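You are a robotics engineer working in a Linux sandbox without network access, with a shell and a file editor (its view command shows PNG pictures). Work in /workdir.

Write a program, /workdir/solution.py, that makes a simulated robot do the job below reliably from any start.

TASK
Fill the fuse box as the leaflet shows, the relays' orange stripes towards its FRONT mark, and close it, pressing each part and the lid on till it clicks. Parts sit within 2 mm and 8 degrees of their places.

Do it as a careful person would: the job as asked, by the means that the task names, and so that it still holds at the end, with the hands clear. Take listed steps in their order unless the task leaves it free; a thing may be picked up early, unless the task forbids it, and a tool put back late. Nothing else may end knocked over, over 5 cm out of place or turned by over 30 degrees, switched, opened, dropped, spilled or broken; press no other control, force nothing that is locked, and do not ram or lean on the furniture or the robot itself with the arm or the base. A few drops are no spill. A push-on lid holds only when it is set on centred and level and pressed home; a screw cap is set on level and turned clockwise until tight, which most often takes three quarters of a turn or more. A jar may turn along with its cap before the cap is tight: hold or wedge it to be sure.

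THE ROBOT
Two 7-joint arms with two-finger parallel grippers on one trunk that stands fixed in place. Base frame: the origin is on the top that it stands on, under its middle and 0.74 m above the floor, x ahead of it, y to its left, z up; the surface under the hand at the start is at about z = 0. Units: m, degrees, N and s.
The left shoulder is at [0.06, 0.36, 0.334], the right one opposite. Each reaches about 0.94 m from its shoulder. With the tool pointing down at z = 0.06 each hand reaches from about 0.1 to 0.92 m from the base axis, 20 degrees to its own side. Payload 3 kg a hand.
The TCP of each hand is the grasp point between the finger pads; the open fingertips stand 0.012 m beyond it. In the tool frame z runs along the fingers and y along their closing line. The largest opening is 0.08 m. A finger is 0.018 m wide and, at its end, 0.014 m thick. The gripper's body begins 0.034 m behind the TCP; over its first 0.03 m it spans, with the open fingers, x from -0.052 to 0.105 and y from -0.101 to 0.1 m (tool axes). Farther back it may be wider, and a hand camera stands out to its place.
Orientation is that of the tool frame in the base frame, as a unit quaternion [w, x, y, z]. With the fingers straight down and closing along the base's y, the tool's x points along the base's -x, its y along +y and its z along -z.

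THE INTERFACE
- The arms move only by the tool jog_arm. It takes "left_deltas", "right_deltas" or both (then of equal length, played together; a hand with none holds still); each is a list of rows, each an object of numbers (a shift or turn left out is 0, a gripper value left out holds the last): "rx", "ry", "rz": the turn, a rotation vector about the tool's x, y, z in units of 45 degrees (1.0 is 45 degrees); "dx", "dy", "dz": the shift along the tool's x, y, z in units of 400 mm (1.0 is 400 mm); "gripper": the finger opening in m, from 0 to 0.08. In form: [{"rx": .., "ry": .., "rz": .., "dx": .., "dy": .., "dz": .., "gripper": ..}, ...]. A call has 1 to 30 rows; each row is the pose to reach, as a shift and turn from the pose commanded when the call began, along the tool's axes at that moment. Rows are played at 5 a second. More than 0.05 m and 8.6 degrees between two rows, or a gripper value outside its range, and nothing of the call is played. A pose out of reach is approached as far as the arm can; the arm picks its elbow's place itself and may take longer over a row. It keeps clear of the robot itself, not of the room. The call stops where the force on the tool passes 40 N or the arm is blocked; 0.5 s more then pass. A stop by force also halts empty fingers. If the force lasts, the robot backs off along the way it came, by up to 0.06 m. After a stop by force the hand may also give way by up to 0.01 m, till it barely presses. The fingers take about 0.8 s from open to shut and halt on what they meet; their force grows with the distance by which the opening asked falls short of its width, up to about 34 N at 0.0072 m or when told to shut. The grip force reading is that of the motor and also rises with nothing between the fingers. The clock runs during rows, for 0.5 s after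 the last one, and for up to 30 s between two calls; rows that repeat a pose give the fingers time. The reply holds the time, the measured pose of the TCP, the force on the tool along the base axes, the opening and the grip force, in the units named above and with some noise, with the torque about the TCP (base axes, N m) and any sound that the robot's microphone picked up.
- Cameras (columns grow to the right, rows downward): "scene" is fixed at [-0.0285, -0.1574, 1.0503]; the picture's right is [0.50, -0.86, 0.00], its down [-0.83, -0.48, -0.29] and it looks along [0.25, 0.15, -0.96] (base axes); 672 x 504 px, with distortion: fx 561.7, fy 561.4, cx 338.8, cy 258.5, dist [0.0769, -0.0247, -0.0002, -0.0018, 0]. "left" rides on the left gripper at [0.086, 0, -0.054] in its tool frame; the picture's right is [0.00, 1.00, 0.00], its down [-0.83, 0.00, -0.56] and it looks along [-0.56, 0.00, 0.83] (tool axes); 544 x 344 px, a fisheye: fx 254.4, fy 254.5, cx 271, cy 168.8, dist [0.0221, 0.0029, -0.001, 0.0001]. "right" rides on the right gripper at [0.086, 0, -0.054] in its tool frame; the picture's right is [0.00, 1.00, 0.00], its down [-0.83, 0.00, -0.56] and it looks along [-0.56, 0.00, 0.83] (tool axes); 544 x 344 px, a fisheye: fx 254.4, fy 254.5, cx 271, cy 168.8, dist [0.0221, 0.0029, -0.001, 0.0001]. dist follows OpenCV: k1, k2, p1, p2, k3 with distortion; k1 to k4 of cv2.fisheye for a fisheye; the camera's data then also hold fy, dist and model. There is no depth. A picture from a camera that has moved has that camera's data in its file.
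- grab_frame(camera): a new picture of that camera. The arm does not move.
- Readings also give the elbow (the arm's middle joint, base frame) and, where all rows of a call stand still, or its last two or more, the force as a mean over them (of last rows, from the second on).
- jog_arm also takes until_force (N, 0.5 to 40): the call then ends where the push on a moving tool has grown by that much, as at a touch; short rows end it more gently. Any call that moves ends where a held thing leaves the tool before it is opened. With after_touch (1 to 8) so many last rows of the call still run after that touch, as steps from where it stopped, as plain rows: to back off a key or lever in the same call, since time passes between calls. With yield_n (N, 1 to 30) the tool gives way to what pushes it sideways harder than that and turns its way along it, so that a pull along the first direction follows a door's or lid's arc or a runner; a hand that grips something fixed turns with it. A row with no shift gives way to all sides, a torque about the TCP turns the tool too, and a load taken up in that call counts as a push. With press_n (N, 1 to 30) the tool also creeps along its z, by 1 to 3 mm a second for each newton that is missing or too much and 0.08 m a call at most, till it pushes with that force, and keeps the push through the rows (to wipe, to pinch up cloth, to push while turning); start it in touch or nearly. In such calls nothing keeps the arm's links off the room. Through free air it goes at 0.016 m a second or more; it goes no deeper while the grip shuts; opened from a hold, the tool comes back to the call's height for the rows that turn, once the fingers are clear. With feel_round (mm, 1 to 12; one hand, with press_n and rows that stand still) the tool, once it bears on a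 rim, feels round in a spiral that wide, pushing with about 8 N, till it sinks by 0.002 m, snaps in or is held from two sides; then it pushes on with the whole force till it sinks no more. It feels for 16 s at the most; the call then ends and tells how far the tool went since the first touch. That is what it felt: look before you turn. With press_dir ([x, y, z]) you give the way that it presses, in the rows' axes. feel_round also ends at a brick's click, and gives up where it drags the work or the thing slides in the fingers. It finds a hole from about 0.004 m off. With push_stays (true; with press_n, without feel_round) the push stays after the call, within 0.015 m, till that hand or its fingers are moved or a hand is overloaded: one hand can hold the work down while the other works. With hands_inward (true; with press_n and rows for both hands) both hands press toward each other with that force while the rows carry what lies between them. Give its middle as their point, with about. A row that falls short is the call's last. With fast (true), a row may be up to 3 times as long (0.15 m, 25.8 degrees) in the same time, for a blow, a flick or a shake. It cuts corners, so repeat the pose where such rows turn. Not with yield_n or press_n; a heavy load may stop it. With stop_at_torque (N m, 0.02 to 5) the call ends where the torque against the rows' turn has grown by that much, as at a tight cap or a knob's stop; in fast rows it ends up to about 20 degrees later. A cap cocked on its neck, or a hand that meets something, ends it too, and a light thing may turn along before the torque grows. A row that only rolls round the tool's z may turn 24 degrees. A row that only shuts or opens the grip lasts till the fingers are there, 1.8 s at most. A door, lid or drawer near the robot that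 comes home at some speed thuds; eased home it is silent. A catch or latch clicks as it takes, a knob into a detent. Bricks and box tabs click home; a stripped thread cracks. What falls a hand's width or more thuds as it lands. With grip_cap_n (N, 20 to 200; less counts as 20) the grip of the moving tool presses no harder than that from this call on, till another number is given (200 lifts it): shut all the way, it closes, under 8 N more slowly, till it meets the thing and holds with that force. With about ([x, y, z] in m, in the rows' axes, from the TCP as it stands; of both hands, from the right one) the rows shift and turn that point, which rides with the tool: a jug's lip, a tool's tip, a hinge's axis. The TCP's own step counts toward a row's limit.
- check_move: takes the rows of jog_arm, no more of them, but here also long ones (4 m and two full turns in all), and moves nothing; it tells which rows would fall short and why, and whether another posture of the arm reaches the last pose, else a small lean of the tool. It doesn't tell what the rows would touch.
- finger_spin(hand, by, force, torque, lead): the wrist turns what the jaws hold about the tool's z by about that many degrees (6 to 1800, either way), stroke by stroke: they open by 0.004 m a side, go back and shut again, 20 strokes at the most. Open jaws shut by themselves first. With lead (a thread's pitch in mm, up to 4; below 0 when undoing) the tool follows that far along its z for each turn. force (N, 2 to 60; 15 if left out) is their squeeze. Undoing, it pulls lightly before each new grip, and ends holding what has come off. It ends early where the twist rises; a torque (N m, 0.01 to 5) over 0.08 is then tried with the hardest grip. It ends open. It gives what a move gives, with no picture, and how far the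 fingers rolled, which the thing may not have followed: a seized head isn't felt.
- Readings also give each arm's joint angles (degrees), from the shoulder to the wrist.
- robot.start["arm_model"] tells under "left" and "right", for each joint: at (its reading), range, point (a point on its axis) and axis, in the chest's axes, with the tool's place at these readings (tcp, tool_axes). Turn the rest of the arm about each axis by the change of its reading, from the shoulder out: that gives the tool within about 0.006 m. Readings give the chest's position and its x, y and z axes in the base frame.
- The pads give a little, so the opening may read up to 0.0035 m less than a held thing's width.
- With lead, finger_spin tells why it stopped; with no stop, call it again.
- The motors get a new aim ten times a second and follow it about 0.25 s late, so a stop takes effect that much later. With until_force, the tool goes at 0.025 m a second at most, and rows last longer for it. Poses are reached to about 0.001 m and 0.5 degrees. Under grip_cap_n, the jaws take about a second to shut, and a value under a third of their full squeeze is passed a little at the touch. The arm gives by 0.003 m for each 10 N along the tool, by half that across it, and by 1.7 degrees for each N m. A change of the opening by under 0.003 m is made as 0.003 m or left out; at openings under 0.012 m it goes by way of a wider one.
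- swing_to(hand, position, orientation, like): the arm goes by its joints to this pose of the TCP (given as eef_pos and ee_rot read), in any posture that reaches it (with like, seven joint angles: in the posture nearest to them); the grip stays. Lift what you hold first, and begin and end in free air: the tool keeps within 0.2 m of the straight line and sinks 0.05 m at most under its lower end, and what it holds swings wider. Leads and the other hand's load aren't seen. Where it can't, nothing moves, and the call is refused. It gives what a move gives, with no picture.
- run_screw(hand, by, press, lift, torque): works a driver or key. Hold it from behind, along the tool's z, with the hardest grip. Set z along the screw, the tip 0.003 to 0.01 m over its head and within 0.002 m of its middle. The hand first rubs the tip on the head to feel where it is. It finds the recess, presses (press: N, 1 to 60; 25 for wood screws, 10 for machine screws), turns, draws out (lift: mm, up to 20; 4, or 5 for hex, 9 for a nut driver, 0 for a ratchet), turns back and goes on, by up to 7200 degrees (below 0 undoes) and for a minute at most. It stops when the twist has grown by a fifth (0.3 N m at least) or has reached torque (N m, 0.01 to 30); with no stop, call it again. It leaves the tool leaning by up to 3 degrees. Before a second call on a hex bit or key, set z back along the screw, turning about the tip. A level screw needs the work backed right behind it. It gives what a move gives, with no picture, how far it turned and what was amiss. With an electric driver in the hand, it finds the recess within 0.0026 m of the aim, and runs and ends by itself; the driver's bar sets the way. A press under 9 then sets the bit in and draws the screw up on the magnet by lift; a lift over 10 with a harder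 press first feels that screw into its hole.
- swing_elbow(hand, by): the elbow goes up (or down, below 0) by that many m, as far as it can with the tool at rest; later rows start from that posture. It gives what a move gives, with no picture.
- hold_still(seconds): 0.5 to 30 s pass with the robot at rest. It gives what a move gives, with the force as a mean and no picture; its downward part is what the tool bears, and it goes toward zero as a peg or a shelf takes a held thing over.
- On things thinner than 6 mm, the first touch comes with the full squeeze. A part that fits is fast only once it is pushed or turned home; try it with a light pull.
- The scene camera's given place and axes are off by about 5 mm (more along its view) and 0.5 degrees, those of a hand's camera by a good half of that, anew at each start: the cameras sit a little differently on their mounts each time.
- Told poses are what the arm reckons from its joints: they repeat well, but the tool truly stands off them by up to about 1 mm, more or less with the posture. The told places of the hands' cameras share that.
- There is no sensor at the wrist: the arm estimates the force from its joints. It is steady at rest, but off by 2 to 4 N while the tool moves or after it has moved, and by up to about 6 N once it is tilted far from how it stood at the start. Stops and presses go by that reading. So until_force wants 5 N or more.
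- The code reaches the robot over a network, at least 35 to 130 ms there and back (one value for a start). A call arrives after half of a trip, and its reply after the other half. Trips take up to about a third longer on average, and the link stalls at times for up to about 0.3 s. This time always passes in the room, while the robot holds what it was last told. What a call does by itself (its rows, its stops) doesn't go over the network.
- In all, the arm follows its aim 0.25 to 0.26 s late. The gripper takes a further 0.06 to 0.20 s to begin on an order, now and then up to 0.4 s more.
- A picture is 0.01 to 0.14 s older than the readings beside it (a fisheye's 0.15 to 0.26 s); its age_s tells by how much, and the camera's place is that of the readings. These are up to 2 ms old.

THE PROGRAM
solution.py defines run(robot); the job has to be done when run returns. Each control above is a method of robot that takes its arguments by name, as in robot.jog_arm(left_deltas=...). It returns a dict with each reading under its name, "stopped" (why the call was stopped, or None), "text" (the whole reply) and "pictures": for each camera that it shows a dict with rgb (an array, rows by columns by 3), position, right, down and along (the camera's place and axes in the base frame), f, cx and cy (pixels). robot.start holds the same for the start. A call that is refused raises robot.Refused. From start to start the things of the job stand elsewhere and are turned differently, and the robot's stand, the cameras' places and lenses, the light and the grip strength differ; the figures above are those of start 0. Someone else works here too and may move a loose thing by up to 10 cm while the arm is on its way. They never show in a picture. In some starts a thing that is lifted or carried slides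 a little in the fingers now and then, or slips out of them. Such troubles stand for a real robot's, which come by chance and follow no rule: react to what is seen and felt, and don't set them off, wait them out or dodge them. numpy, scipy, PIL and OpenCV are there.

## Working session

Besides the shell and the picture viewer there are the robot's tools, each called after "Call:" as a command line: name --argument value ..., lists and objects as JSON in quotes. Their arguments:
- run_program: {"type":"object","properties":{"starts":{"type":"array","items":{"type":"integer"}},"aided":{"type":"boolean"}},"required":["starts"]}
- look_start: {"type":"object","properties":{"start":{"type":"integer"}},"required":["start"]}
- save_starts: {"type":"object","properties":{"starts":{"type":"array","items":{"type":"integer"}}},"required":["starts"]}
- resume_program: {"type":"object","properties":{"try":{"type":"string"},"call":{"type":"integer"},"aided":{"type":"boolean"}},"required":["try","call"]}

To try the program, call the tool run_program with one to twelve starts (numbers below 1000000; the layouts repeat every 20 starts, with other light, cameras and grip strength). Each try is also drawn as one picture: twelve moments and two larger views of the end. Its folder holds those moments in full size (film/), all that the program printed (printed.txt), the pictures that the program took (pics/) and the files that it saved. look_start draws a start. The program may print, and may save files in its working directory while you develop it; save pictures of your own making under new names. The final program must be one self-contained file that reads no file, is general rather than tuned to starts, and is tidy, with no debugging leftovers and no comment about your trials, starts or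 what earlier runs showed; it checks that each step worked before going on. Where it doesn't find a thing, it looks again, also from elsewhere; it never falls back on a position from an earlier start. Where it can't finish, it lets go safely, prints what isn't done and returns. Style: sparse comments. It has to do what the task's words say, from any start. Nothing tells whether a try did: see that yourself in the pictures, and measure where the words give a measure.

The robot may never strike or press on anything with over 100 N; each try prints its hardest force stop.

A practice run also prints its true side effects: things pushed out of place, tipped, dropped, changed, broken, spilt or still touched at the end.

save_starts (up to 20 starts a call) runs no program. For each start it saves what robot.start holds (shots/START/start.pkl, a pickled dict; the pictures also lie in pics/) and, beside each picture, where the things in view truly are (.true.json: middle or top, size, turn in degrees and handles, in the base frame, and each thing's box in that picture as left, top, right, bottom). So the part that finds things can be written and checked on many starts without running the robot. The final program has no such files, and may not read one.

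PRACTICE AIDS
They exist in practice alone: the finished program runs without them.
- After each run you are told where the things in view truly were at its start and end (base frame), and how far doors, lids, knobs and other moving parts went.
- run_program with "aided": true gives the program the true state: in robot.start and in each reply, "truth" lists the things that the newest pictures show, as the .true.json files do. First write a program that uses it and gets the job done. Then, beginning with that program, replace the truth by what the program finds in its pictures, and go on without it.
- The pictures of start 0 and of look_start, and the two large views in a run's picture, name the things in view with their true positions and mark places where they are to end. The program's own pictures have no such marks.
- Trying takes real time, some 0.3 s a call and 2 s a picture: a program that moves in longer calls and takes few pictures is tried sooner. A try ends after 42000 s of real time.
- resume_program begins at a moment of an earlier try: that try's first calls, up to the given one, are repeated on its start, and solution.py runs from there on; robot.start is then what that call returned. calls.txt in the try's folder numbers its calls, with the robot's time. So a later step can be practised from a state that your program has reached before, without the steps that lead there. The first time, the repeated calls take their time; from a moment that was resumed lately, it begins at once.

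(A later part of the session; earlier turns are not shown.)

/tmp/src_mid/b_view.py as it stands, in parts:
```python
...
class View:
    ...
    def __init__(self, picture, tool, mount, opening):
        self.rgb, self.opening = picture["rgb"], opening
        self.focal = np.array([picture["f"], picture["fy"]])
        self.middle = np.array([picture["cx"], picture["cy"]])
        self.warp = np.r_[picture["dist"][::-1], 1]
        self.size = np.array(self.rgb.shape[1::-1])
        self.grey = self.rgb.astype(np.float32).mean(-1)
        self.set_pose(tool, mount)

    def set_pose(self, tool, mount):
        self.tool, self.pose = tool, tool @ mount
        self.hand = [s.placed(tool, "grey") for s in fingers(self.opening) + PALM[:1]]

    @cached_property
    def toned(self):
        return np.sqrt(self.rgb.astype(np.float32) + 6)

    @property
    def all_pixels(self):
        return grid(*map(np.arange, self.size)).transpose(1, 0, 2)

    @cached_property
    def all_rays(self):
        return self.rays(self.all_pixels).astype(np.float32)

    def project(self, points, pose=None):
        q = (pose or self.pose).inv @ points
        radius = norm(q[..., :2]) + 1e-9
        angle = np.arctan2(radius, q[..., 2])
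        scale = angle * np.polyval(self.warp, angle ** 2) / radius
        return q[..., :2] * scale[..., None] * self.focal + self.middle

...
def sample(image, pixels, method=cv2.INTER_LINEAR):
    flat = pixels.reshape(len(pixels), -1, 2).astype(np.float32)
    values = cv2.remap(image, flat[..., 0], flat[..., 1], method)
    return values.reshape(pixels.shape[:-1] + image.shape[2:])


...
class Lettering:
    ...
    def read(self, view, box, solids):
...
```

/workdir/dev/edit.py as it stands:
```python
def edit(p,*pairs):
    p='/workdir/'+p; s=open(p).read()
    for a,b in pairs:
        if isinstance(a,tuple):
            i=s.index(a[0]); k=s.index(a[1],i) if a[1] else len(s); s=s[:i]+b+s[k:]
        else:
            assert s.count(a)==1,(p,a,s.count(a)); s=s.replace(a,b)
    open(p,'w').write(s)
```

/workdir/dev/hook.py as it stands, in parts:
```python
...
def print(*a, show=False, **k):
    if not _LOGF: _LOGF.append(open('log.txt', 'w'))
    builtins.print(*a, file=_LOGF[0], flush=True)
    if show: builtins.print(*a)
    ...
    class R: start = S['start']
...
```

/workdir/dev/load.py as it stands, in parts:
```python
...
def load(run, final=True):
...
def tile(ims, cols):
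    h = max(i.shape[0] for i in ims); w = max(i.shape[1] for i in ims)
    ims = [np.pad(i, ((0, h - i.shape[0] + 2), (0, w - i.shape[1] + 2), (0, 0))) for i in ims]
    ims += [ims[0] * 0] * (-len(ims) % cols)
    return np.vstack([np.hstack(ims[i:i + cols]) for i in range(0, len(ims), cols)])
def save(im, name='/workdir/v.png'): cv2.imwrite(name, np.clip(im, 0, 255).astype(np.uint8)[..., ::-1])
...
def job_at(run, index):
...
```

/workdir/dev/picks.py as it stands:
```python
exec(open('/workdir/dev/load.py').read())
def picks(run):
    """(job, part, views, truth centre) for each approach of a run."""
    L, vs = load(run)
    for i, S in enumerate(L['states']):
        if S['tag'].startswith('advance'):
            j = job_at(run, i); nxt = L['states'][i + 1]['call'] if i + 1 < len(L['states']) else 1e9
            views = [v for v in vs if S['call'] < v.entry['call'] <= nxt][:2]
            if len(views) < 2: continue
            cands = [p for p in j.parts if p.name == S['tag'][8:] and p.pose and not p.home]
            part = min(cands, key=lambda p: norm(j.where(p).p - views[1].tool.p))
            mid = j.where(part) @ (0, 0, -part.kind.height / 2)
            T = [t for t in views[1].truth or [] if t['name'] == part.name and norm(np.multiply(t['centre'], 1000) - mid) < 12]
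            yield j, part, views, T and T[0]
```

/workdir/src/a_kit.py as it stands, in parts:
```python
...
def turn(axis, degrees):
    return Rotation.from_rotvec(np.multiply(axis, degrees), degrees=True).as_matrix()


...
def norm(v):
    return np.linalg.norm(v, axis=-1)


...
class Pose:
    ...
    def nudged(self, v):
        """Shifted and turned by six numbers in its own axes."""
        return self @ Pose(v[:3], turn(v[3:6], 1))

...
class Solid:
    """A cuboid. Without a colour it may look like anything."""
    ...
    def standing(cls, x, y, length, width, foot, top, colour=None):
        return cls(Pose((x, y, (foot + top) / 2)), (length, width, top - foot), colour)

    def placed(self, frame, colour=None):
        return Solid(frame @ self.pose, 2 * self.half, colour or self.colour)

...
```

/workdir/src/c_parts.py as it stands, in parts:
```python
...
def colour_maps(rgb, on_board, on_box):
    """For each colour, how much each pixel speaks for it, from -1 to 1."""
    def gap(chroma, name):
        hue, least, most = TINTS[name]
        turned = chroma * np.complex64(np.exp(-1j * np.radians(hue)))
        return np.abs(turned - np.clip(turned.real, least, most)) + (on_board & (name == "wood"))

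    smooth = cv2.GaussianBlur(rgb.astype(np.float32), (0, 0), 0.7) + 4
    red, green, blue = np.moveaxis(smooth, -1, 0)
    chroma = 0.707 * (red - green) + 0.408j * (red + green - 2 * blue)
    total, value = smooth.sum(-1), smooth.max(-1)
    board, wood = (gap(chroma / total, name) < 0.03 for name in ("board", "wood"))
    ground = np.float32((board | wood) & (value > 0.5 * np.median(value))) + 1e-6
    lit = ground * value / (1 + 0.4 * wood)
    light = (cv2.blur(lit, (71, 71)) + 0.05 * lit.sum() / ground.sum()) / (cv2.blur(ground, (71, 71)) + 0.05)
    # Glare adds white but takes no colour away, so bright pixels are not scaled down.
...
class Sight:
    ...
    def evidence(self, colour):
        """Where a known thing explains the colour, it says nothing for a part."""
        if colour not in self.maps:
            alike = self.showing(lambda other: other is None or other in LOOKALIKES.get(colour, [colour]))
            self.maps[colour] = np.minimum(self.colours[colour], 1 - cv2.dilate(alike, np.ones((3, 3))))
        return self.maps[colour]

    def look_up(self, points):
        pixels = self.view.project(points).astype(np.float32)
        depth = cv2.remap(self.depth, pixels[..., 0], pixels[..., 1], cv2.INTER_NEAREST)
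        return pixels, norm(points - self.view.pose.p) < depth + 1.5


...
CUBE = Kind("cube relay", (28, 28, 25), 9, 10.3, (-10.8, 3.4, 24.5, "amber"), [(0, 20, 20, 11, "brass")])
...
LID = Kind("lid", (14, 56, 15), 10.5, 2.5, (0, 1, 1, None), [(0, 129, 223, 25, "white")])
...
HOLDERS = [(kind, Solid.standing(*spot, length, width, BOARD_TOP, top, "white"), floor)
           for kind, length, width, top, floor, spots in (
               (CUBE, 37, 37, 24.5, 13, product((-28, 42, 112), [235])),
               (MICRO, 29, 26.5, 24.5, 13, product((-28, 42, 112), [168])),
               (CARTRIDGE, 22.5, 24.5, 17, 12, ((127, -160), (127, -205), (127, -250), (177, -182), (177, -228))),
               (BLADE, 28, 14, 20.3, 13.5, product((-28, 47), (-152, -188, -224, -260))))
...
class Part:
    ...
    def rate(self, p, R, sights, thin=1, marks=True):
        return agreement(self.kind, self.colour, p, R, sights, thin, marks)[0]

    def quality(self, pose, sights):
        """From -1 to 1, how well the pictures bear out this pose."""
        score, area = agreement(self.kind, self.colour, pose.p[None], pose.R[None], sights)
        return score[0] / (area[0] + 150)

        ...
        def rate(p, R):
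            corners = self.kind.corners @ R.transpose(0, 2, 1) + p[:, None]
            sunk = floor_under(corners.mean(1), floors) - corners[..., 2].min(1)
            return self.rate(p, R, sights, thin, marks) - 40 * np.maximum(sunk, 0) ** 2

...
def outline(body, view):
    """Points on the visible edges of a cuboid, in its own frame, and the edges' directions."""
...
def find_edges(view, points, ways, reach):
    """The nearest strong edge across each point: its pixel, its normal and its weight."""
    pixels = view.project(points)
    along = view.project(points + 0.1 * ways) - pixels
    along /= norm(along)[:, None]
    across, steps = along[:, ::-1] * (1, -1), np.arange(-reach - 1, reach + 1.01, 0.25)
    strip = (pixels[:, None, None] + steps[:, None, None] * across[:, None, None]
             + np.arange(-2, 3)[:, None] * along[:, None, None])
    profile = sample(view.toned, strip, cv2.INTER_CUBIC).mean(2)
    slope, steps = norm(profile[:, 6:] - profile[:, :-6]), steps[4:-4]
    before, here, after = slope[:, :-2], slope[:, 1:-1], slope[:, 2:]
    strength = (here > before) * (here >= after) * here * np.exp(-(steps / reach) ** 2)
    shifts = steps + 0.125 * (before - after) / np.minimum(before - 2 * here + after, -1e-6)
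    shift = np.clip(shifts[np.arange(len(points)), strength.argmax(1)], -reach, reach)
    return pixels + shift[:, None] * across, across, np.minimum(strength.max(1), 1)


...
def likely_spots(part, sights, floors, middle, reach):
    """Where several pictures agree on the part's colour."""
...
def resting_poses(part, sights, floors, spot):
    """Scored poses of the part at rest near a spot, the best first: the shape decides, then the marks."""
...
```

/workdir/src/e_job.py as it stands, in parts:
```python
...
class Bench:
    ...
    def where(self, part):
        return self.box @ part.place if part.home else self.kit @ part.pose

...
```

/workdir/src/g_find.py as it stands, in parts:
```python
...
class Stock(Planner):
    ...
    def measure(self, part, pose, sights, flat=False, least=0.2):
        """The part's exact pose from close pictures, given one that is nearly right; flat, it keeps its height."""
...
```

View /workdir/v.png

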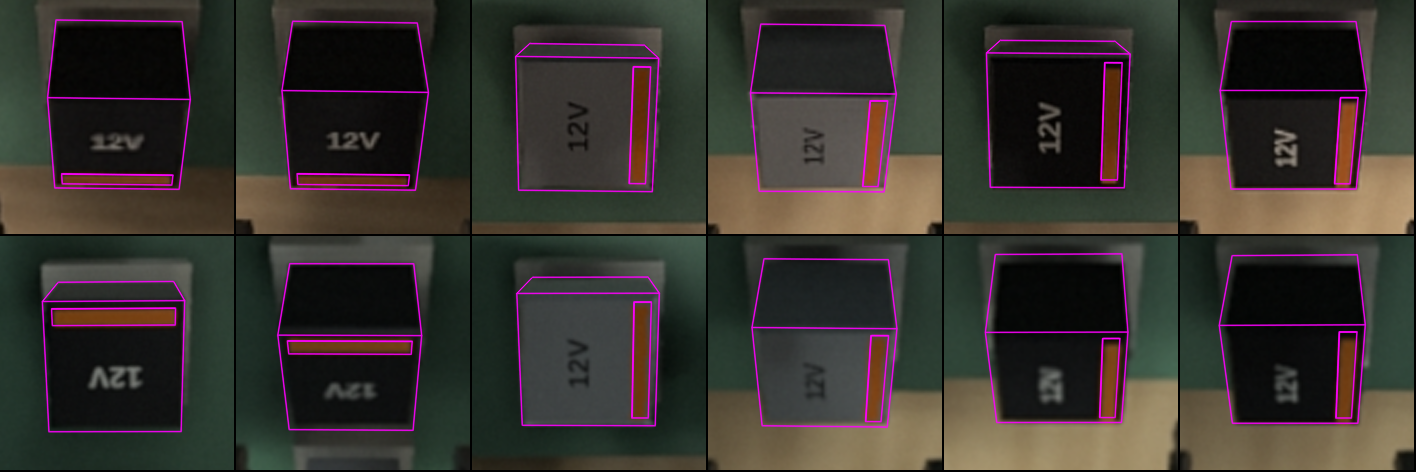

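```bash
cd /workdir && python - <<'EOF'
exec(open('/workdir/dev/edit.py').read())
edit('src/b_view.py', (('    @cached_property\n    def toned', '    @property\n    def all_pixels'), ''),
 ('self.rgb, self.opening = picture["rgb"], opening', 'self.rgb, self.opening = picture["rgb"].astype(np.float32), opening'),
 ('self.rgb.astype(np.float32).mean(-1)', 'self.rgb.mean(-1)'))
edit('src/c_parts.py',
 ('''    profile = sample(view.toned, strip, cv2.INTER_CUBIC).mean(2)
''', '''    profile = np.abs(sample(view.rgb, strip, cv2.INTER_CUBIC).mean(2) + 6) ** GAMMA
    profile /= 2 * GAMMA * profile.mean(1, keepdims=True) ** (1 - 0.5 / GAMMA)
'''), ('rgb.astype(np.float32), (0, 0), 0.7)', 'rgb, (0, 0), 0.7)'))
EOF
cat > /tmp/t.py <<'EOF'
exec(open('dev/picks.py').read())
import io, contextlib, collections
data=[]
for run in ('024_start205','024_start209','024_start202','023_start205'):
    for j, part, views, T in picks(run):
        if j.where(part).R[2,2] > 0.99 and any(norm(part.pose.p[:2]-h.pose.p[:2])<0.01 for _,h,_ in HOLDERS) or part.kind is LID: data.append((run, j, part, views, j.sights(views, part)))
for GAMMA in (0.5, 1, 1.6, 2.2):
    res = collections.defaultdict(list); xs=[]
    for run, j, part, views, sights in data:
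        pose = j.where(part)
        with contextlib.redirect_stdout(io.StringIO()):
            try: fine = j.measure(part, pose, sights, flat=True)
            except Setback: continue
        k = part.kind; v = np.zeros(8)
        if k is CUBE: xs.append(((fine.p - pose.p) @ views[1].tool.R)[0])
        def model(v):
            P = fine.nudged([v[0], v[1], v[3], 0, 0, v[2]])
            out = [Solid.standing(0, 0, k.size[0] + v[4], k.size[1] + v[5], -k.size[2] - v[6], 0)]
            if k.mark.colour: out.append(Solid(k.mark.pose + v[7] * X, 2 * k.mark.half))
            return P, out
        for reach in (3, 2.5, 2):
            P, sol = model(v); E = []
            for s in sights:
                for i, so in enumerate(sol):
                    pts, ways = outline(so.placed(P), s.view)
                    if not len(pts): continue
                    W = P @ (so.pose @ pts); vis = s.look_up(W[None])[1][0]
                    px, ac, w = find_edges(s.view, W, ways @ P.R.T, reach)
                    E.append((s.view, i, pts / so.half, px, ac * (w * vis)[:, None]))
            def mis(u):
                P, sol = model(u)
                return np.concatenate([((vw.project(P @ (sol[i].pose @ (q * sol[i].half))) - px) * ac).sum(1) for vw, i, q, px, ac in E] + [u * (0.3,0.3,0.2,1.0,0.3,0.3,0.3,0.3)])
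            v = least_squares(mis, v, loss='soft_l1', f_scale=0.4).x
        res[k.name + (part.colour=='black')*' b'].append(v[3:])
    print('gamma', GAMMA, np.round(xs,1))
    for k, r in res.items(): print('  ', k, len(r), np.median(r, 0).round(1), np.std(r, 0).round(1))
EOF
python /tmp/t.py
```

```text
gamma 0.5 [ 1.3  0.5  1.3 -0.4  0.9  1.9  1.  -0.3  1.4  0.7 -0. ]
   cube relay b 7 [-0.5 -0.6 -0.7 -1.9  0.3] [0.5 0.5 0.2 0.7 0.7]
   cube relay 4 [-0.3  0.1 -0.9  0.1  0.3] [0.7 0.2 0.3 0.2 0.1]
   micro relay 9 [-0.2  0.2 -0.3 -0.8 -0. ] [1.  0.2 0.4 0.9 0.1]
   cartridge fuse 15 [-0.1 -0.1 -1.4  0.  -0.1] [0.7 0.2 0.7 0.  0.1]
   blade fuse 17 [-0.2 -0.4 -0.5 -0.3  0. ] [0.5 0.5 0.2 0.4 0. ]
   lid b 3 [-1.7 -0.3 -0.3 -0.2  0. ] [0.2 0.3 0.7 1.5 0. ]
gamma 1 [ 1.1  0.6  0.9 -0.4  1.   1.6  1.  -0.3  0.1  0.7 -0. ]
   cube relay b 7 [-0.6 -0.4 -0.4 -1.9  0.2] [0.5 0.4 0.2 0.6 0.7]
   cube relay 4 [-0.1 -0.  -1.1  0.4  0.3] [0.7 0.2 0.3 0.3 0.1]
   micro relay 9 [ 0.   0.3 -0.6 -0.3  0. ] [0.9 0.2 0.5 1.1 0.1]
   cartridge fuse 15 [-0.3 -0.  -1.3  0.  -0. ] [0.7 0.1 0.9 0.  0.1]
   blade fuse 17 [-0.2 -0.4 -0.3  0.1  0. ] [0.3 0.5 0.2 0.3 0. ]
   lid b 3 [-1.7 -0.2 -0.1 -2.4  0. ] [0.2 0.3 0.7 2.  0. ]
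gamma 1.6 [ 1.1  0.6  0.6 -0.3  1.   1.4  1.  -0.3  0.   0.7  0.1]
   cube relay b 7 [-0.7 -0.2 -0.3 -1.5  0.2] [0.7 0.3 0.3 0.4 0.7]
   cube relay 4 [-0.1 -0.  -1.2  0.2  0.3] [0.6 0.2 0.3 0.2 0.1]
   micro relay 9 [-1.1  0.4 -0.4 -0.9 -0. ] [0.8 0.2 0.5 0.7 0.1]
   cartridge fuse 15 [-0.2  0.  -1.5  0.   0.1] [0.7 0.2 1.  0.  0.1]
   blade fuse 17 [-0.1 -0.2 -0.2  0.1  0. ] [0.3 0.4 0.2 0.4 0. ]
   lid b 3 [-1.6 -0.  -0.1 -2.3  0. ] [0.2 0.3 0.7 0.8 0. ]
gamma 2.2 [ 1.1  0.6  0.6 -0.3  1.   1.3  1.  -0.3  0.1  0.7  0.1]
   cube relay b 7 [-0.8 -0.1 -0.1 -1.4  0.3] [0.6 0.3 0.3 0.3 0.8]
   cube relay 4 [-0.1 -0.  -1.2  0.5  0.3] [0.6 0.2 0.3 2.9 0.1]
   micro relay 9 [-0.9  0.5 -0.5 -0.7 -0. ] [0.7 0.2 0.5 0.6 0.1]
   cartridge fuse 15 [-0.2 -0.  -1.3  0.   0.1] [0.8 0.2 1.1 0.  0.1]
   blade fuse 17 [-0.1 -0.4 -0.1  0.1  0. ] [0.2 0.3 0.3 0.4 0. ]
   lid b 3 [-1.5  0.1 -0.1 -2.   0. ] [0.2 0.3 0.6 0.7 0. ]
```

```bash
cd /workdir && python - <<'EOF'
exec(open('/workdir/dev/edit.py').read())
edit('src/c_parts.py',
 ('''    profile = np.abs(sample(view.rgb, strip, cv2.INTER_CUBIC).mean(2) + 6) ** GAMMA
    profile /= 2 * GAMMA * profile.mean(1, keepdims=True) ** (1 - 0.5 / GAMMA)
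''', '''    light = (sample(view.rgb, strip, cv2.INTER_CUBIC).mean(2).clip(0) + 6) ** 1.6
    profile = light / (3 * light.mean(1, keepdims=True) ** 0.7)
'''))
EOF
cat > /tmp/t.py <<'EOF'
exec(open('dev/load.py').read())
L, vs = load('024_start209')
i = [k for k,S in enumerate(L['states']) if S['tag'].startswith('search')][0]
j = job_at('024_start209', i); part = j.parts[2]
for idx in ([30],[30,31,32]):
    views=[vs[k] for k in idx]
    sights, floors = j.sights(views, part), j.floors(part)
    true = j.kit @ Pose((-27,234.5,49), turn(Z,3))
    print('true', part.rate(true.p[None], true.R[None], sights), part.quality(true, sights))
    for spot in likely_spots(part, sights, floors, j.kit @ (-28,235,0), (70,70)):
        print(j.kit.inv @ spot, [(round(s), (j.kit.inv @ P).p.round(1), P.R[:,2].round(1)) for s,P in resting_poses(part, sights, floors, spot)])
s=sights[0]
save(tile([s.view.rgb, np.dstack([s.evidence('black')]*3)*127+127, np.dstack([s.evidence('amber')]*3)*127+127, np.dstack([s.evidence('brass')]*3)*127+127], 2))
EOF
python /tmp/t.py
```

```text
true [1287.74] 0.6578746112939553
[-30.01 231.01  13.  ] [(1695, array([-21.5, 233.3,  25.2]), array([-0.1, -0. , -1. ])), (1626, array([-22.2, 233.4,  25.6]), array([-0. , -0.1, -1. ])), (1552, array([-23.3, 233. ,  25.3]), array([-0.1, -0.1, -1. ])), (1549, array([-23.7, 232.7,  23.5]), array([-0.1, -0.1, -1. ]))]
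[ -2.01 232.93  12.  ] [(1422, array([-21.1, 234.9,  21.4]), array([-0., -0., -1.])), (1219, array([-32.4, 239.5,  34.1]), array([-0.9,  0.4,  0.1])), (1191, array([-33.2, 239.1,  37.1]), array([-0.9,  0.3,  0.1])), (1163, array([-19.1, 234. ,  21.2]), array([-0.2, -0. , -1. ]))]
[-51.96 249.07  12.  ] [(1055, array([-32.8, 235.9,  12.2]), array([ 0.,  0., -1.])), (978, array([-32.6, 234.3,  12.3]), array([ 0., -0., -1.])), (914, array([-24. , 239.2,  26.6]), array([ 0.9,  0.3, -0. ])), (-664, array([-33.4, 235.5,  42.2]), array([-0., -0.,  1.]))]
true [4807.35] 0.7052273946690718
[-26.01 232.99  13.  ] [(6338, array([-25. , 232.9,  20.4]), array([-0. , -0.1, -1. ])), (5811, array([-11.4, 235.1,  31.5]), array([ 1. ,  0.1, -0.1])), (5379, array([-25.4, 233. ,  20.7]), array([-0.1, -0.1, -1. ])), (5298, array([-24.4, 233.2,  20.9]), array([-0. , -0.1, -1. ]))]
[-51.97 245.07  12.  ] [(4498, array([-34.8, 234.8,  12.5]), array([-0., -0., -1.])), (4289, array([-34.8, 234.7,  12.7]), array([ 0.,  0., -1.])), (4268, array([-34.7, 232.6,  13. ]), array([ 0., -0., -1.])), (4201, array([-33.9, 234.9,  12.4]), array([ 0., -0., -1.]))]
[-50.05 217.06  12.  ] [(4860, array([-30.6, 231.6,  15. ]), array([ 0.2, -0.1, -1. ])), (4718, array([-31.3, 231.6,  15.2]), array([ 0.1, -0.1, -1. ])), (4411, array([-32.8, 232.6,  14. ]), array([ 0., -0., -1.])), (4332, array([-31.8, 231.4,  13.4]), array([ 0.1, -0.1, -1. ]))]
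```

View /workdir/v.png

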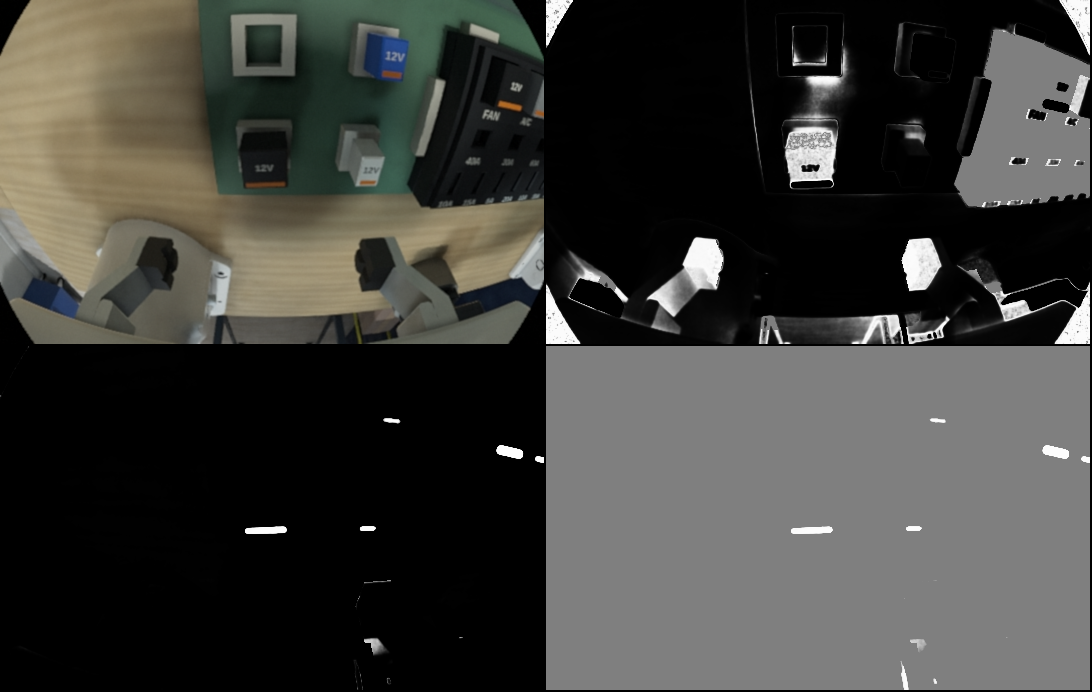

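```bash
cd /workdir && wc -l src/*.py && cat src/a_kit.py src/b_view.py
```

```text
  153 src/a_kit.py
  204 src/b_view.py
  351 src/c_parts.py
  206 src/d_arm.py
  144 src/e_job.py
  219 src/f_plan.py
  114 src/g_find.py
  327 src/h_job.py
 1718 total
"""Fill the fuse box as its leaflet shows and close it. Lengths are in mm."""
import time
from contextlib import suppress
from dataclasses import dataclass, replace
from functools import cache, cached_property
from itertools import islice, product

import cv2
import numpy as np
from scipy.optimize import least_squares
from scipy.spatial.transform import Rotation


class Setback(Exception):
    """A step did not work and has to be tried again."""


class Slipped(Setback):
    """What was held has left the fingers."""


# ---------------------------------------------------------------- geometry

X, Y, Z = np.eye(3)


def turn(axis, degrees):
    return Rotation.from_rotvec(np.multiply(axis, degrees), degrees=True).as_matrix()


def turn_of(matrix):
    return Rotation.from_matrix(matrix).as_rotvec(degrees=True)


def norm(v):
    return np.linalg.norm(v, axis=-1)


def grid(*axes):
    return np.stack(np.meshgrid(*axes, indexing="ij"), -1).astype(float)


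class Pose:
    def __init__(self, p=(0, 0, 0), R=np.eye(3)):
        self.p, self.R = np.array(p, float), R

    def __matmul__(self, other):
        if isinstance(other, Pose):
            return Pose(self @ other.p, self.R @ other.R)
        return np.asarray(other) @ self.R.T + self.p

    def __add__(self, shift):
        return Pose(self.p + shift, self.R)

    @property
    def inv(self):
        return Pose(-self.p @ self.R, self.R.T)

    def nudged(self, v):
        """Shifted and turned by six numbers in its own axes."""
        return self @ Pose(v[:3], turn(v[3:6], 1))

    def towards(self, other, share):
        spin = turn(turn_of(self.R.T @ other.R), share)
        return Pose(self.p + share * (other.p - self.p), self.R @ spin)

    def gap(self, other):
        return norm(other.p - self.p), norm(turn_of(self.R.T @ other.R))


class Solid:
    """A cuboid. Without a colour it may look like anything."""

    def __init__(self, pose, size, colour=None):
        self.pose, self.half, self.colour = pose, np.array(size, float) / 2, colour

    @classmethod
    def between(cls, low, high, colour=None):
        return cls(Pose(np.add(low, high) / 2), np.abs(np.subtract(high, low)), colour)

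    @classmethod
    def standing(cls, x, y, length, width, foot, top, colour=None):
        return cls(Pose((x, y, (foot + top) / 2)), (length, width, top - foot), colour)

    def placed(self, frame, colour=None):
        return Solid(frame @ self.pose, 2 * self.half, colour or self.colour)

    def corners(self):
        return self.pose @ (grid(*[(-1, 1)] * 3).reshape(-1, 3) * self.half)

    def skin(self, spacing):
        counts = np.ceil(2 * self.half / spacing).astype(int) + 1
        unit = grid(*[np.linspace(-1, 1, n) for n in counts]).reshape(-1, 3)
        return self.pose @ (unit[np.abs(unit).max(1) == 1] * self.half)

    def dots(self, spacing):
        """Evenly scattered surface points, each with its normal and its share of the area."""
        rows = []
        for normal in np.r_[np.eye(3), -np.eye(3)]:
            area = 4 * self.half[normal == 0].prod()
            count = np.arange(max(1, round(area / spacing ** 2))) + 0.5
            unit = np.tile(normal, (len(count), 1))
            unit[:, normal == 0] = 2 * np.c_[count / len(count), count * 0.618034 % 1] - 1
            rows += [np.r_[self.pose @ (u * self.half), normal, area / len(count)] for u in unit]
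        return np.array(rows)

    def distance(self, points):
        out = np.abs(self.pose.inv @ points) - self.half
        return norm(np.maximum(out, 0)) + np.minimum(out.max(-1), 0)

    def entry(self, origin, rays):
        """How far each ray runs before it enters; inf where it misses."""
        start, way = self.pose.inv @ origin, rays @ self.pose.R + 1e-12
        a, b = (-self.half - start) / way, (self.half - start) / way
        near, far = np.minimum(a, b).max(-1), np.maximum(a, b).min(-1)
        return np.where((near < far) & (near > 0), near, np.inf)


def first_hit(solids, origin, rays):
    return np.min([s.entry(origin, rays) for s in solids] + [np.full(rays.shape[:-1], np.inf)], 0)


def clearance(solids, points, most=20):
    low, high = points.min(0) - most, points.max(0) + most
    near = [s for s in solids
            if np.all(np.abs(s.pose.p - (low + high) / 2)
                      < (high - low) / 2 + np.abs(s.pose.R) @ s.half)]
    return min([s.distance(points).min() for s in near] + [most])


# ---------------------------------------------------------------- the kit
# Kit frame: origin on the table under the box's middle, FRONT towards -x.

BOARD_TOP, BOX_TOP = 12, 50
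BOX_SIZE = (121, 216)
LABEL_ROWS = (
    (18.8, (86.1, 42.2, -2.0, -37.6, -66.0, -93.9), (11, 9.5, 14.5, 9, 14, 11)),
    (-17.3, (86.5, 43.5, 0.6, -42.9, -86.0), (10, 10, 10, 10, 10)),
    (-57.3, (94.5, 67.5, 40.9, 13.7, -13.5, -40.2, -67.9, -94.5), (10, 10, 7.5, 10, 10, 10, 11, 10)),
)
LABELS = np.array([(x, y, BOX_TOP) for x, ys, _ in LABEL_ROWS for y in ys])
LABEL_REACH = np.concatenate([row[2] for row in LABEL_ROWS])

BOARD = Solid.standing(79, -6.5, 313, 537, 0, BOARD_TOP, "board")
BOX = [Solid.standing(0, 0, 129, 223, BOARD_TOP, 43.5, "box"),
       Solid.standing(0, 0, *BOX_SIZE, 43.5, BOX_TOP, "box")]
PRINT = [Solid.standing(x, y, 8, 2 * reach + 2, BOX_TOP, BOX_TOP + 0.1, "white")
         for (x, y, _), reach in zip(LABELS, LABEL_REACH)]
FILLED_BOX = Solid.standing(0, 0, *BOX_SIZE, BOARD_TOP, 64)
LEAFLET = Solid(Pose((240, 0, 0), turn(Y, 30.5)) @ Pose((10, 0, 155)), (20, 430, 320))
ROOM = [Solid.between((-500, -900, -200), (500, 900, 0), "wood"),
        Solid.between((430, -900, 0), (630, 900, 900)),
        Solid.between((-500, -815, 0), (500, -615, 900)), LEAFLET]


# ---------------------------------------------------------------- hands and cameras

DOWN = np.diag([-1.0, 1.0, -1.0])
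TIP = 12.9
CAMERA = Pose((86, 0, -54.6), turn(Y, -34.24) @ turn(Z, 90))
PALM = [Solid.between((-33, -101, -140), (33, 101, -34)),
        Solid.between((-53, -32, -140), (106, 32, -34))]


def fingers(opening):
    inner = opening / 2
    return [Solid.between((-width, side * (inner + near), low), (width, side * (inner + far), high))
            for side in (-1, 1)
            for width, near, far, low, high in ((9, 0, 14, -8, TIP), (10.5, 3, 24, -20, -8),
                                                (10.5, 12, 34, -34, -20))]


class View:
    """A fisheye picture with the pose of the hand that took it."""

    def __init__(self, picture, tool, mount, opening):
        self.rgb, self.opening = picture["rgb"].astype(np.float32), opening
        self.focal = np.array([picture["f"], picture["fy"]])
        self.middle = np.array([picture["cx"], picture["cy"]])
        self.warp = np.r_[picture["dist"][::-1], 1]
        self.size = np.array(self.rgb.shape[1::-1])
        self.grey = self.rgb.mean(-1)
        self.set_pose(tool, mount)

    def set_pose(self, tool, mount):
        self.tool, self.pose = tool, tool @ mount
        self.hand = [s.placed(tool, "grey") for s in fingers(self.opening) + PALM[:1]]

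    @property
    def all_pixels(self):
        return grid(*map(np.arange, self.size)).transpose(1, 0, 2)

    @cached_property
    def all_rays(self):
        return self.rays(self.all_pixels).astype(np.float32)

    def project(self, points, pose=None):
        q = (pose or self.pose).inv @ points
        radius = norm(q[..., :2]) + 1e-9
        angle = np.arctan2(radius, q[..., 2])
        scale = angle * np.polyval(self.warp, angle ** 2) / radius
        return q[..., :2] * scale[..., None] * self.focal + self.middle

    def rays(self, pixels):
        flat = (pixels - self.middle) / self.focal
        angle = bent = norm(flat) + 1e-9
        for _ in range(5):
            angle = bent / np.polyval(self.warp, angle ** 2)
        return np.concatenate([flat * (np.sin(angle) / bent)[..., None],
                               np.cos(angle)[..., None]], -1) @ self.pose.R.T

    def covers(self, pixels):
        inside = np.all((pixels > 3) & (pixels < self.size - 4), -1)
        return inside & (norm((pixels - self.middle) / self.focal) < 1.04)

    def sees(self, points, solids=()):
        rays = points - self.pose.p
        free = first_hit(self.hand + list(solids), self.pose.p, rays / norm(rays)[..., None])
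        return self.covers(self.project(points)) & (free > norm(rays) - 1)


def sample(image, pixels, method=cv2.INTER_LINEAR):
    flat = pixels.reshape(len(pixels), -1, 2).astype(np.float32)
    values = cv2.remap(image, flat[..., 0], flat[..., 1], method)
    return values.reshape(pixels.shape[:-1] + image.shape[2:])


# ---------------------------------------------------------------- finding the box

def find_box(view):
    """Rough pose of the kit: a dark rectangle with the white labels on it."""
    step = 1.5
    plan = grid(np.arange(0, 620, step), np.arange(-400, 400, step), [BOX_TOP])[:, :, 0]
    seen = view.sees(plan)
    image = np.log(sample(view.grey, view.project(plan)) + 10)
    image = np.where(seen, image - np.median(image[seen]), 0).astype(np.float32)
    cells = grid(*[np.arange(-96, 97) * step] * 2)
    outside = (np.abs(cells) - np.divide(BOX_SIZE, 2)).max(-1)
    text = np.any([np.all(np.abs(cells - label[:2]) < (3.5, reach - 1), -1)
                   for label, reach in zip(LABELS, LABEL_REACH)], 0)
    blank, around = (outside < 0) & ~text, (outside > 8) & (outside < 20)
    pattern = (text / text.sum() + 0.5 * around / around.sum()
               - 1.5 * blank / blank.sum()).astype(np.float32)

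    def match(yaw):
        turned = cv2.warpAffine(pattern, cv2.getRotationMatrix2D((96, 96), yaw, 1), pattern.shape)
        score = cv2.filter2D(image, -1, turned, borderType=cv2.BORDER_CONSTANT)
        return score.max(), yaw, plan.reshape(-1, 3)[score.argmax()] * (1, 1, 0)

    rough = max(map(match, range(-180, 180, 5)), key=lambda m: m[0])[1]
    _, yaw, place = max(map(match, rough + np.arange(-3, 3.1, 0.5)), key=lambda m: m[0])
    return Pose(place, turn(Z, yaw))


def read_labels(view, kit):
    """The socket labels that are in plain sight, and their pixel centres."""
    points, pixels = [], []
    for label, reach in zip(LABELS, LABEL_REACH):
        centre = label
        patch = grid(np.linspace(-6.3, 6.3, 43), np.linspace(-reach - 0.6, reach + 0.6, 75), [0])[:, :, 0]
        if not view.sees(kit @ (centre + patch[::21, ::37])).all():
            continue
        for _ in range(5):
            grey = sample(view.grey, view.project(kit @ (centre + patch)))
            dark, bright = np.percentile(grey, (35, 98))
            ink = np.clip(grey - dark - 0.15 * (bright - dark), 0, None) + 1e-6
            peak = cv2.dilate(cv2.GaussianBlur(grey, (0, 0), 1).max(0)[None], np.ones((1, 17)))
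            ink /= np.maximum(cv2.GaussianBlur(peak, (0, 0), 5) - dark, 10)
            centre = centre + np.tensordot(ink, patch, 2) / ink.sum()
        if bright > dark + 25 and np.percentile(grey[[0, -1]], 95) < dark + 0.35 * (bright - dark):
            points.append(label)
            pixels.append(view.project(kit @ centre))
    return np.reshape(points, (-1, 3)), np.reshape(pixels, (-1, 2))


def levelled(pose):
    return Pose(pose.p * (1, 1, 0), turn(Z, turn_of(pose.R)[2]))


def align(view, box, read, leeway):
    """The box's pose as this one view has it, and how many of the points read in it agree."""
    start, move = box, np.zeros(6)
    for _ in range(3):
        points, pixels = read(box)

        def misses(v):
            return np.r_[(view.project(start.nudged(v) @ points) - pixels).ravel() / 0.25, v / leeway]

        move = least_squares(misses, move, loss="soft_l1").x
        box = start.nudged(move)
    return box, int(np.sum(norm(view.project(box @ points) - pixels) < 0.8))


def fit_labels(view, box, leeway=(8, 8, 8, 1, 1, 2)):
    return align(view, box, lambda guess: read_labels(view, guess), leeway)


class Lettering:
    """The look of the empty box's labels, half by half, to find them again where parts hide some."""
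    STEP, REACH = 0.25, 16
    SPOTS = np.concatenate([LABELS + side * LABEL_REACH[:, None] * Y for side in (-0.45, 0.45)])
    PATCH = STEP * grid(range(-13 - REACH, 17 + REACH), range(-22 - REACH, 23 + REACH), [0])[:, :, 0]
    CORE = np.s_[REACH:-REACH, REACH:-REACH]

    def __init__(self):
        self.looks = np.zeros((len(self.SPOTS),) + self.PATCH[self.CORE].shape[:2], np.float32)

    def patches(self, view, box, solids=()):
        rim = self.SPOTS[:, None] + grid((-4, 0, 4.5), (-6, -2, 2, 6), [0]).reshape(-1, 3)
        for index in np.flatnonzero(view.sees(box @ rim, solids).all(1)):
            yield index, np.sqrt(sample(view.grey, view.project(box @ (self.SPOTS[index] + self.PATCH))))

    def learn(self, view, box):
        box, count = fit_labels(view, box)
        for index, patch in self.patches(view, box) if count >= 6 else ():
            core = patch[self.CORE]
            self.looks[index] += (core - core.mean()) * (150 / norm(box @ self.SPOTS[index] - view.pose.p)) ** 8

    def read(self, view, box, solids):
        points, pixels = [], []
        for index, patch in self.patches(view, box, solids):
            match = cv2.matchTemplate(patch, self.looks[index], cv2.TM_CCOEFF_NORMED)
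            peak = np.array(np.unravel_index(match.argmax(), match.shape)) - self.REACH
            if self.looks[index].any() and match.max() > 0.8 and np.abs(peak).max() < self.REACH:
                points.append(self.SPOTS[index])
                pixels.append(view.project(box @ (points[-1] + (*self.STEP * peak, 0))))
        return np.reshape(points, (-1, 3)), np.reshape(pixels, (-1, 2))

    def fit(self, view, box, solids):
        return align(view, box, lambda guess: self.read(view, guess, solids), (1.5, 1.5, 0.3, 0.08, 0.08, 0.4))


def fit_mount(views, kit, mount):
    """Camera mount and kit pose from several views of the labels; the kit's height is known."""
    loose = (8, 8, 8, 2, 2, 1)
    readings = []
    for view in views:
        seen, count = fit_labels(view, kit, leeway=loose)
        if count >= 6:
            points, pixels = read_labels(view, seen)
            good = norm(view.project(seen @ points) - pixels) < 0.8
            readings.append((view, points[good], pixels[good]))
    if len(readings) < 3:
        raise Setback("too few views show the box's labels")

    def unpack(v):
        return kit.nudged([v[0], v[1], 0, 0, 0, v[2]]), mount.nudged(v[3:9])

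    def misses(v):
        box, camera = unpack(v)
        out = [v[3:6] / 5, v[6:9] / 0.6]
        for (view, points, pixels), slop in zip(readings, v[9:].reshape(-1, 6)):
            off = view.project(box @ points, view.tool.nudged(slop) @ camera) - pixels
            out += [off.ravel() / 0.15, slop[:3] / 0.3, slop[3:] / 0.05]
        return np.concatenate(out)

    return unpack(least_squares(misses, np.zeros(9 + 6 * len(readings))).x)
```

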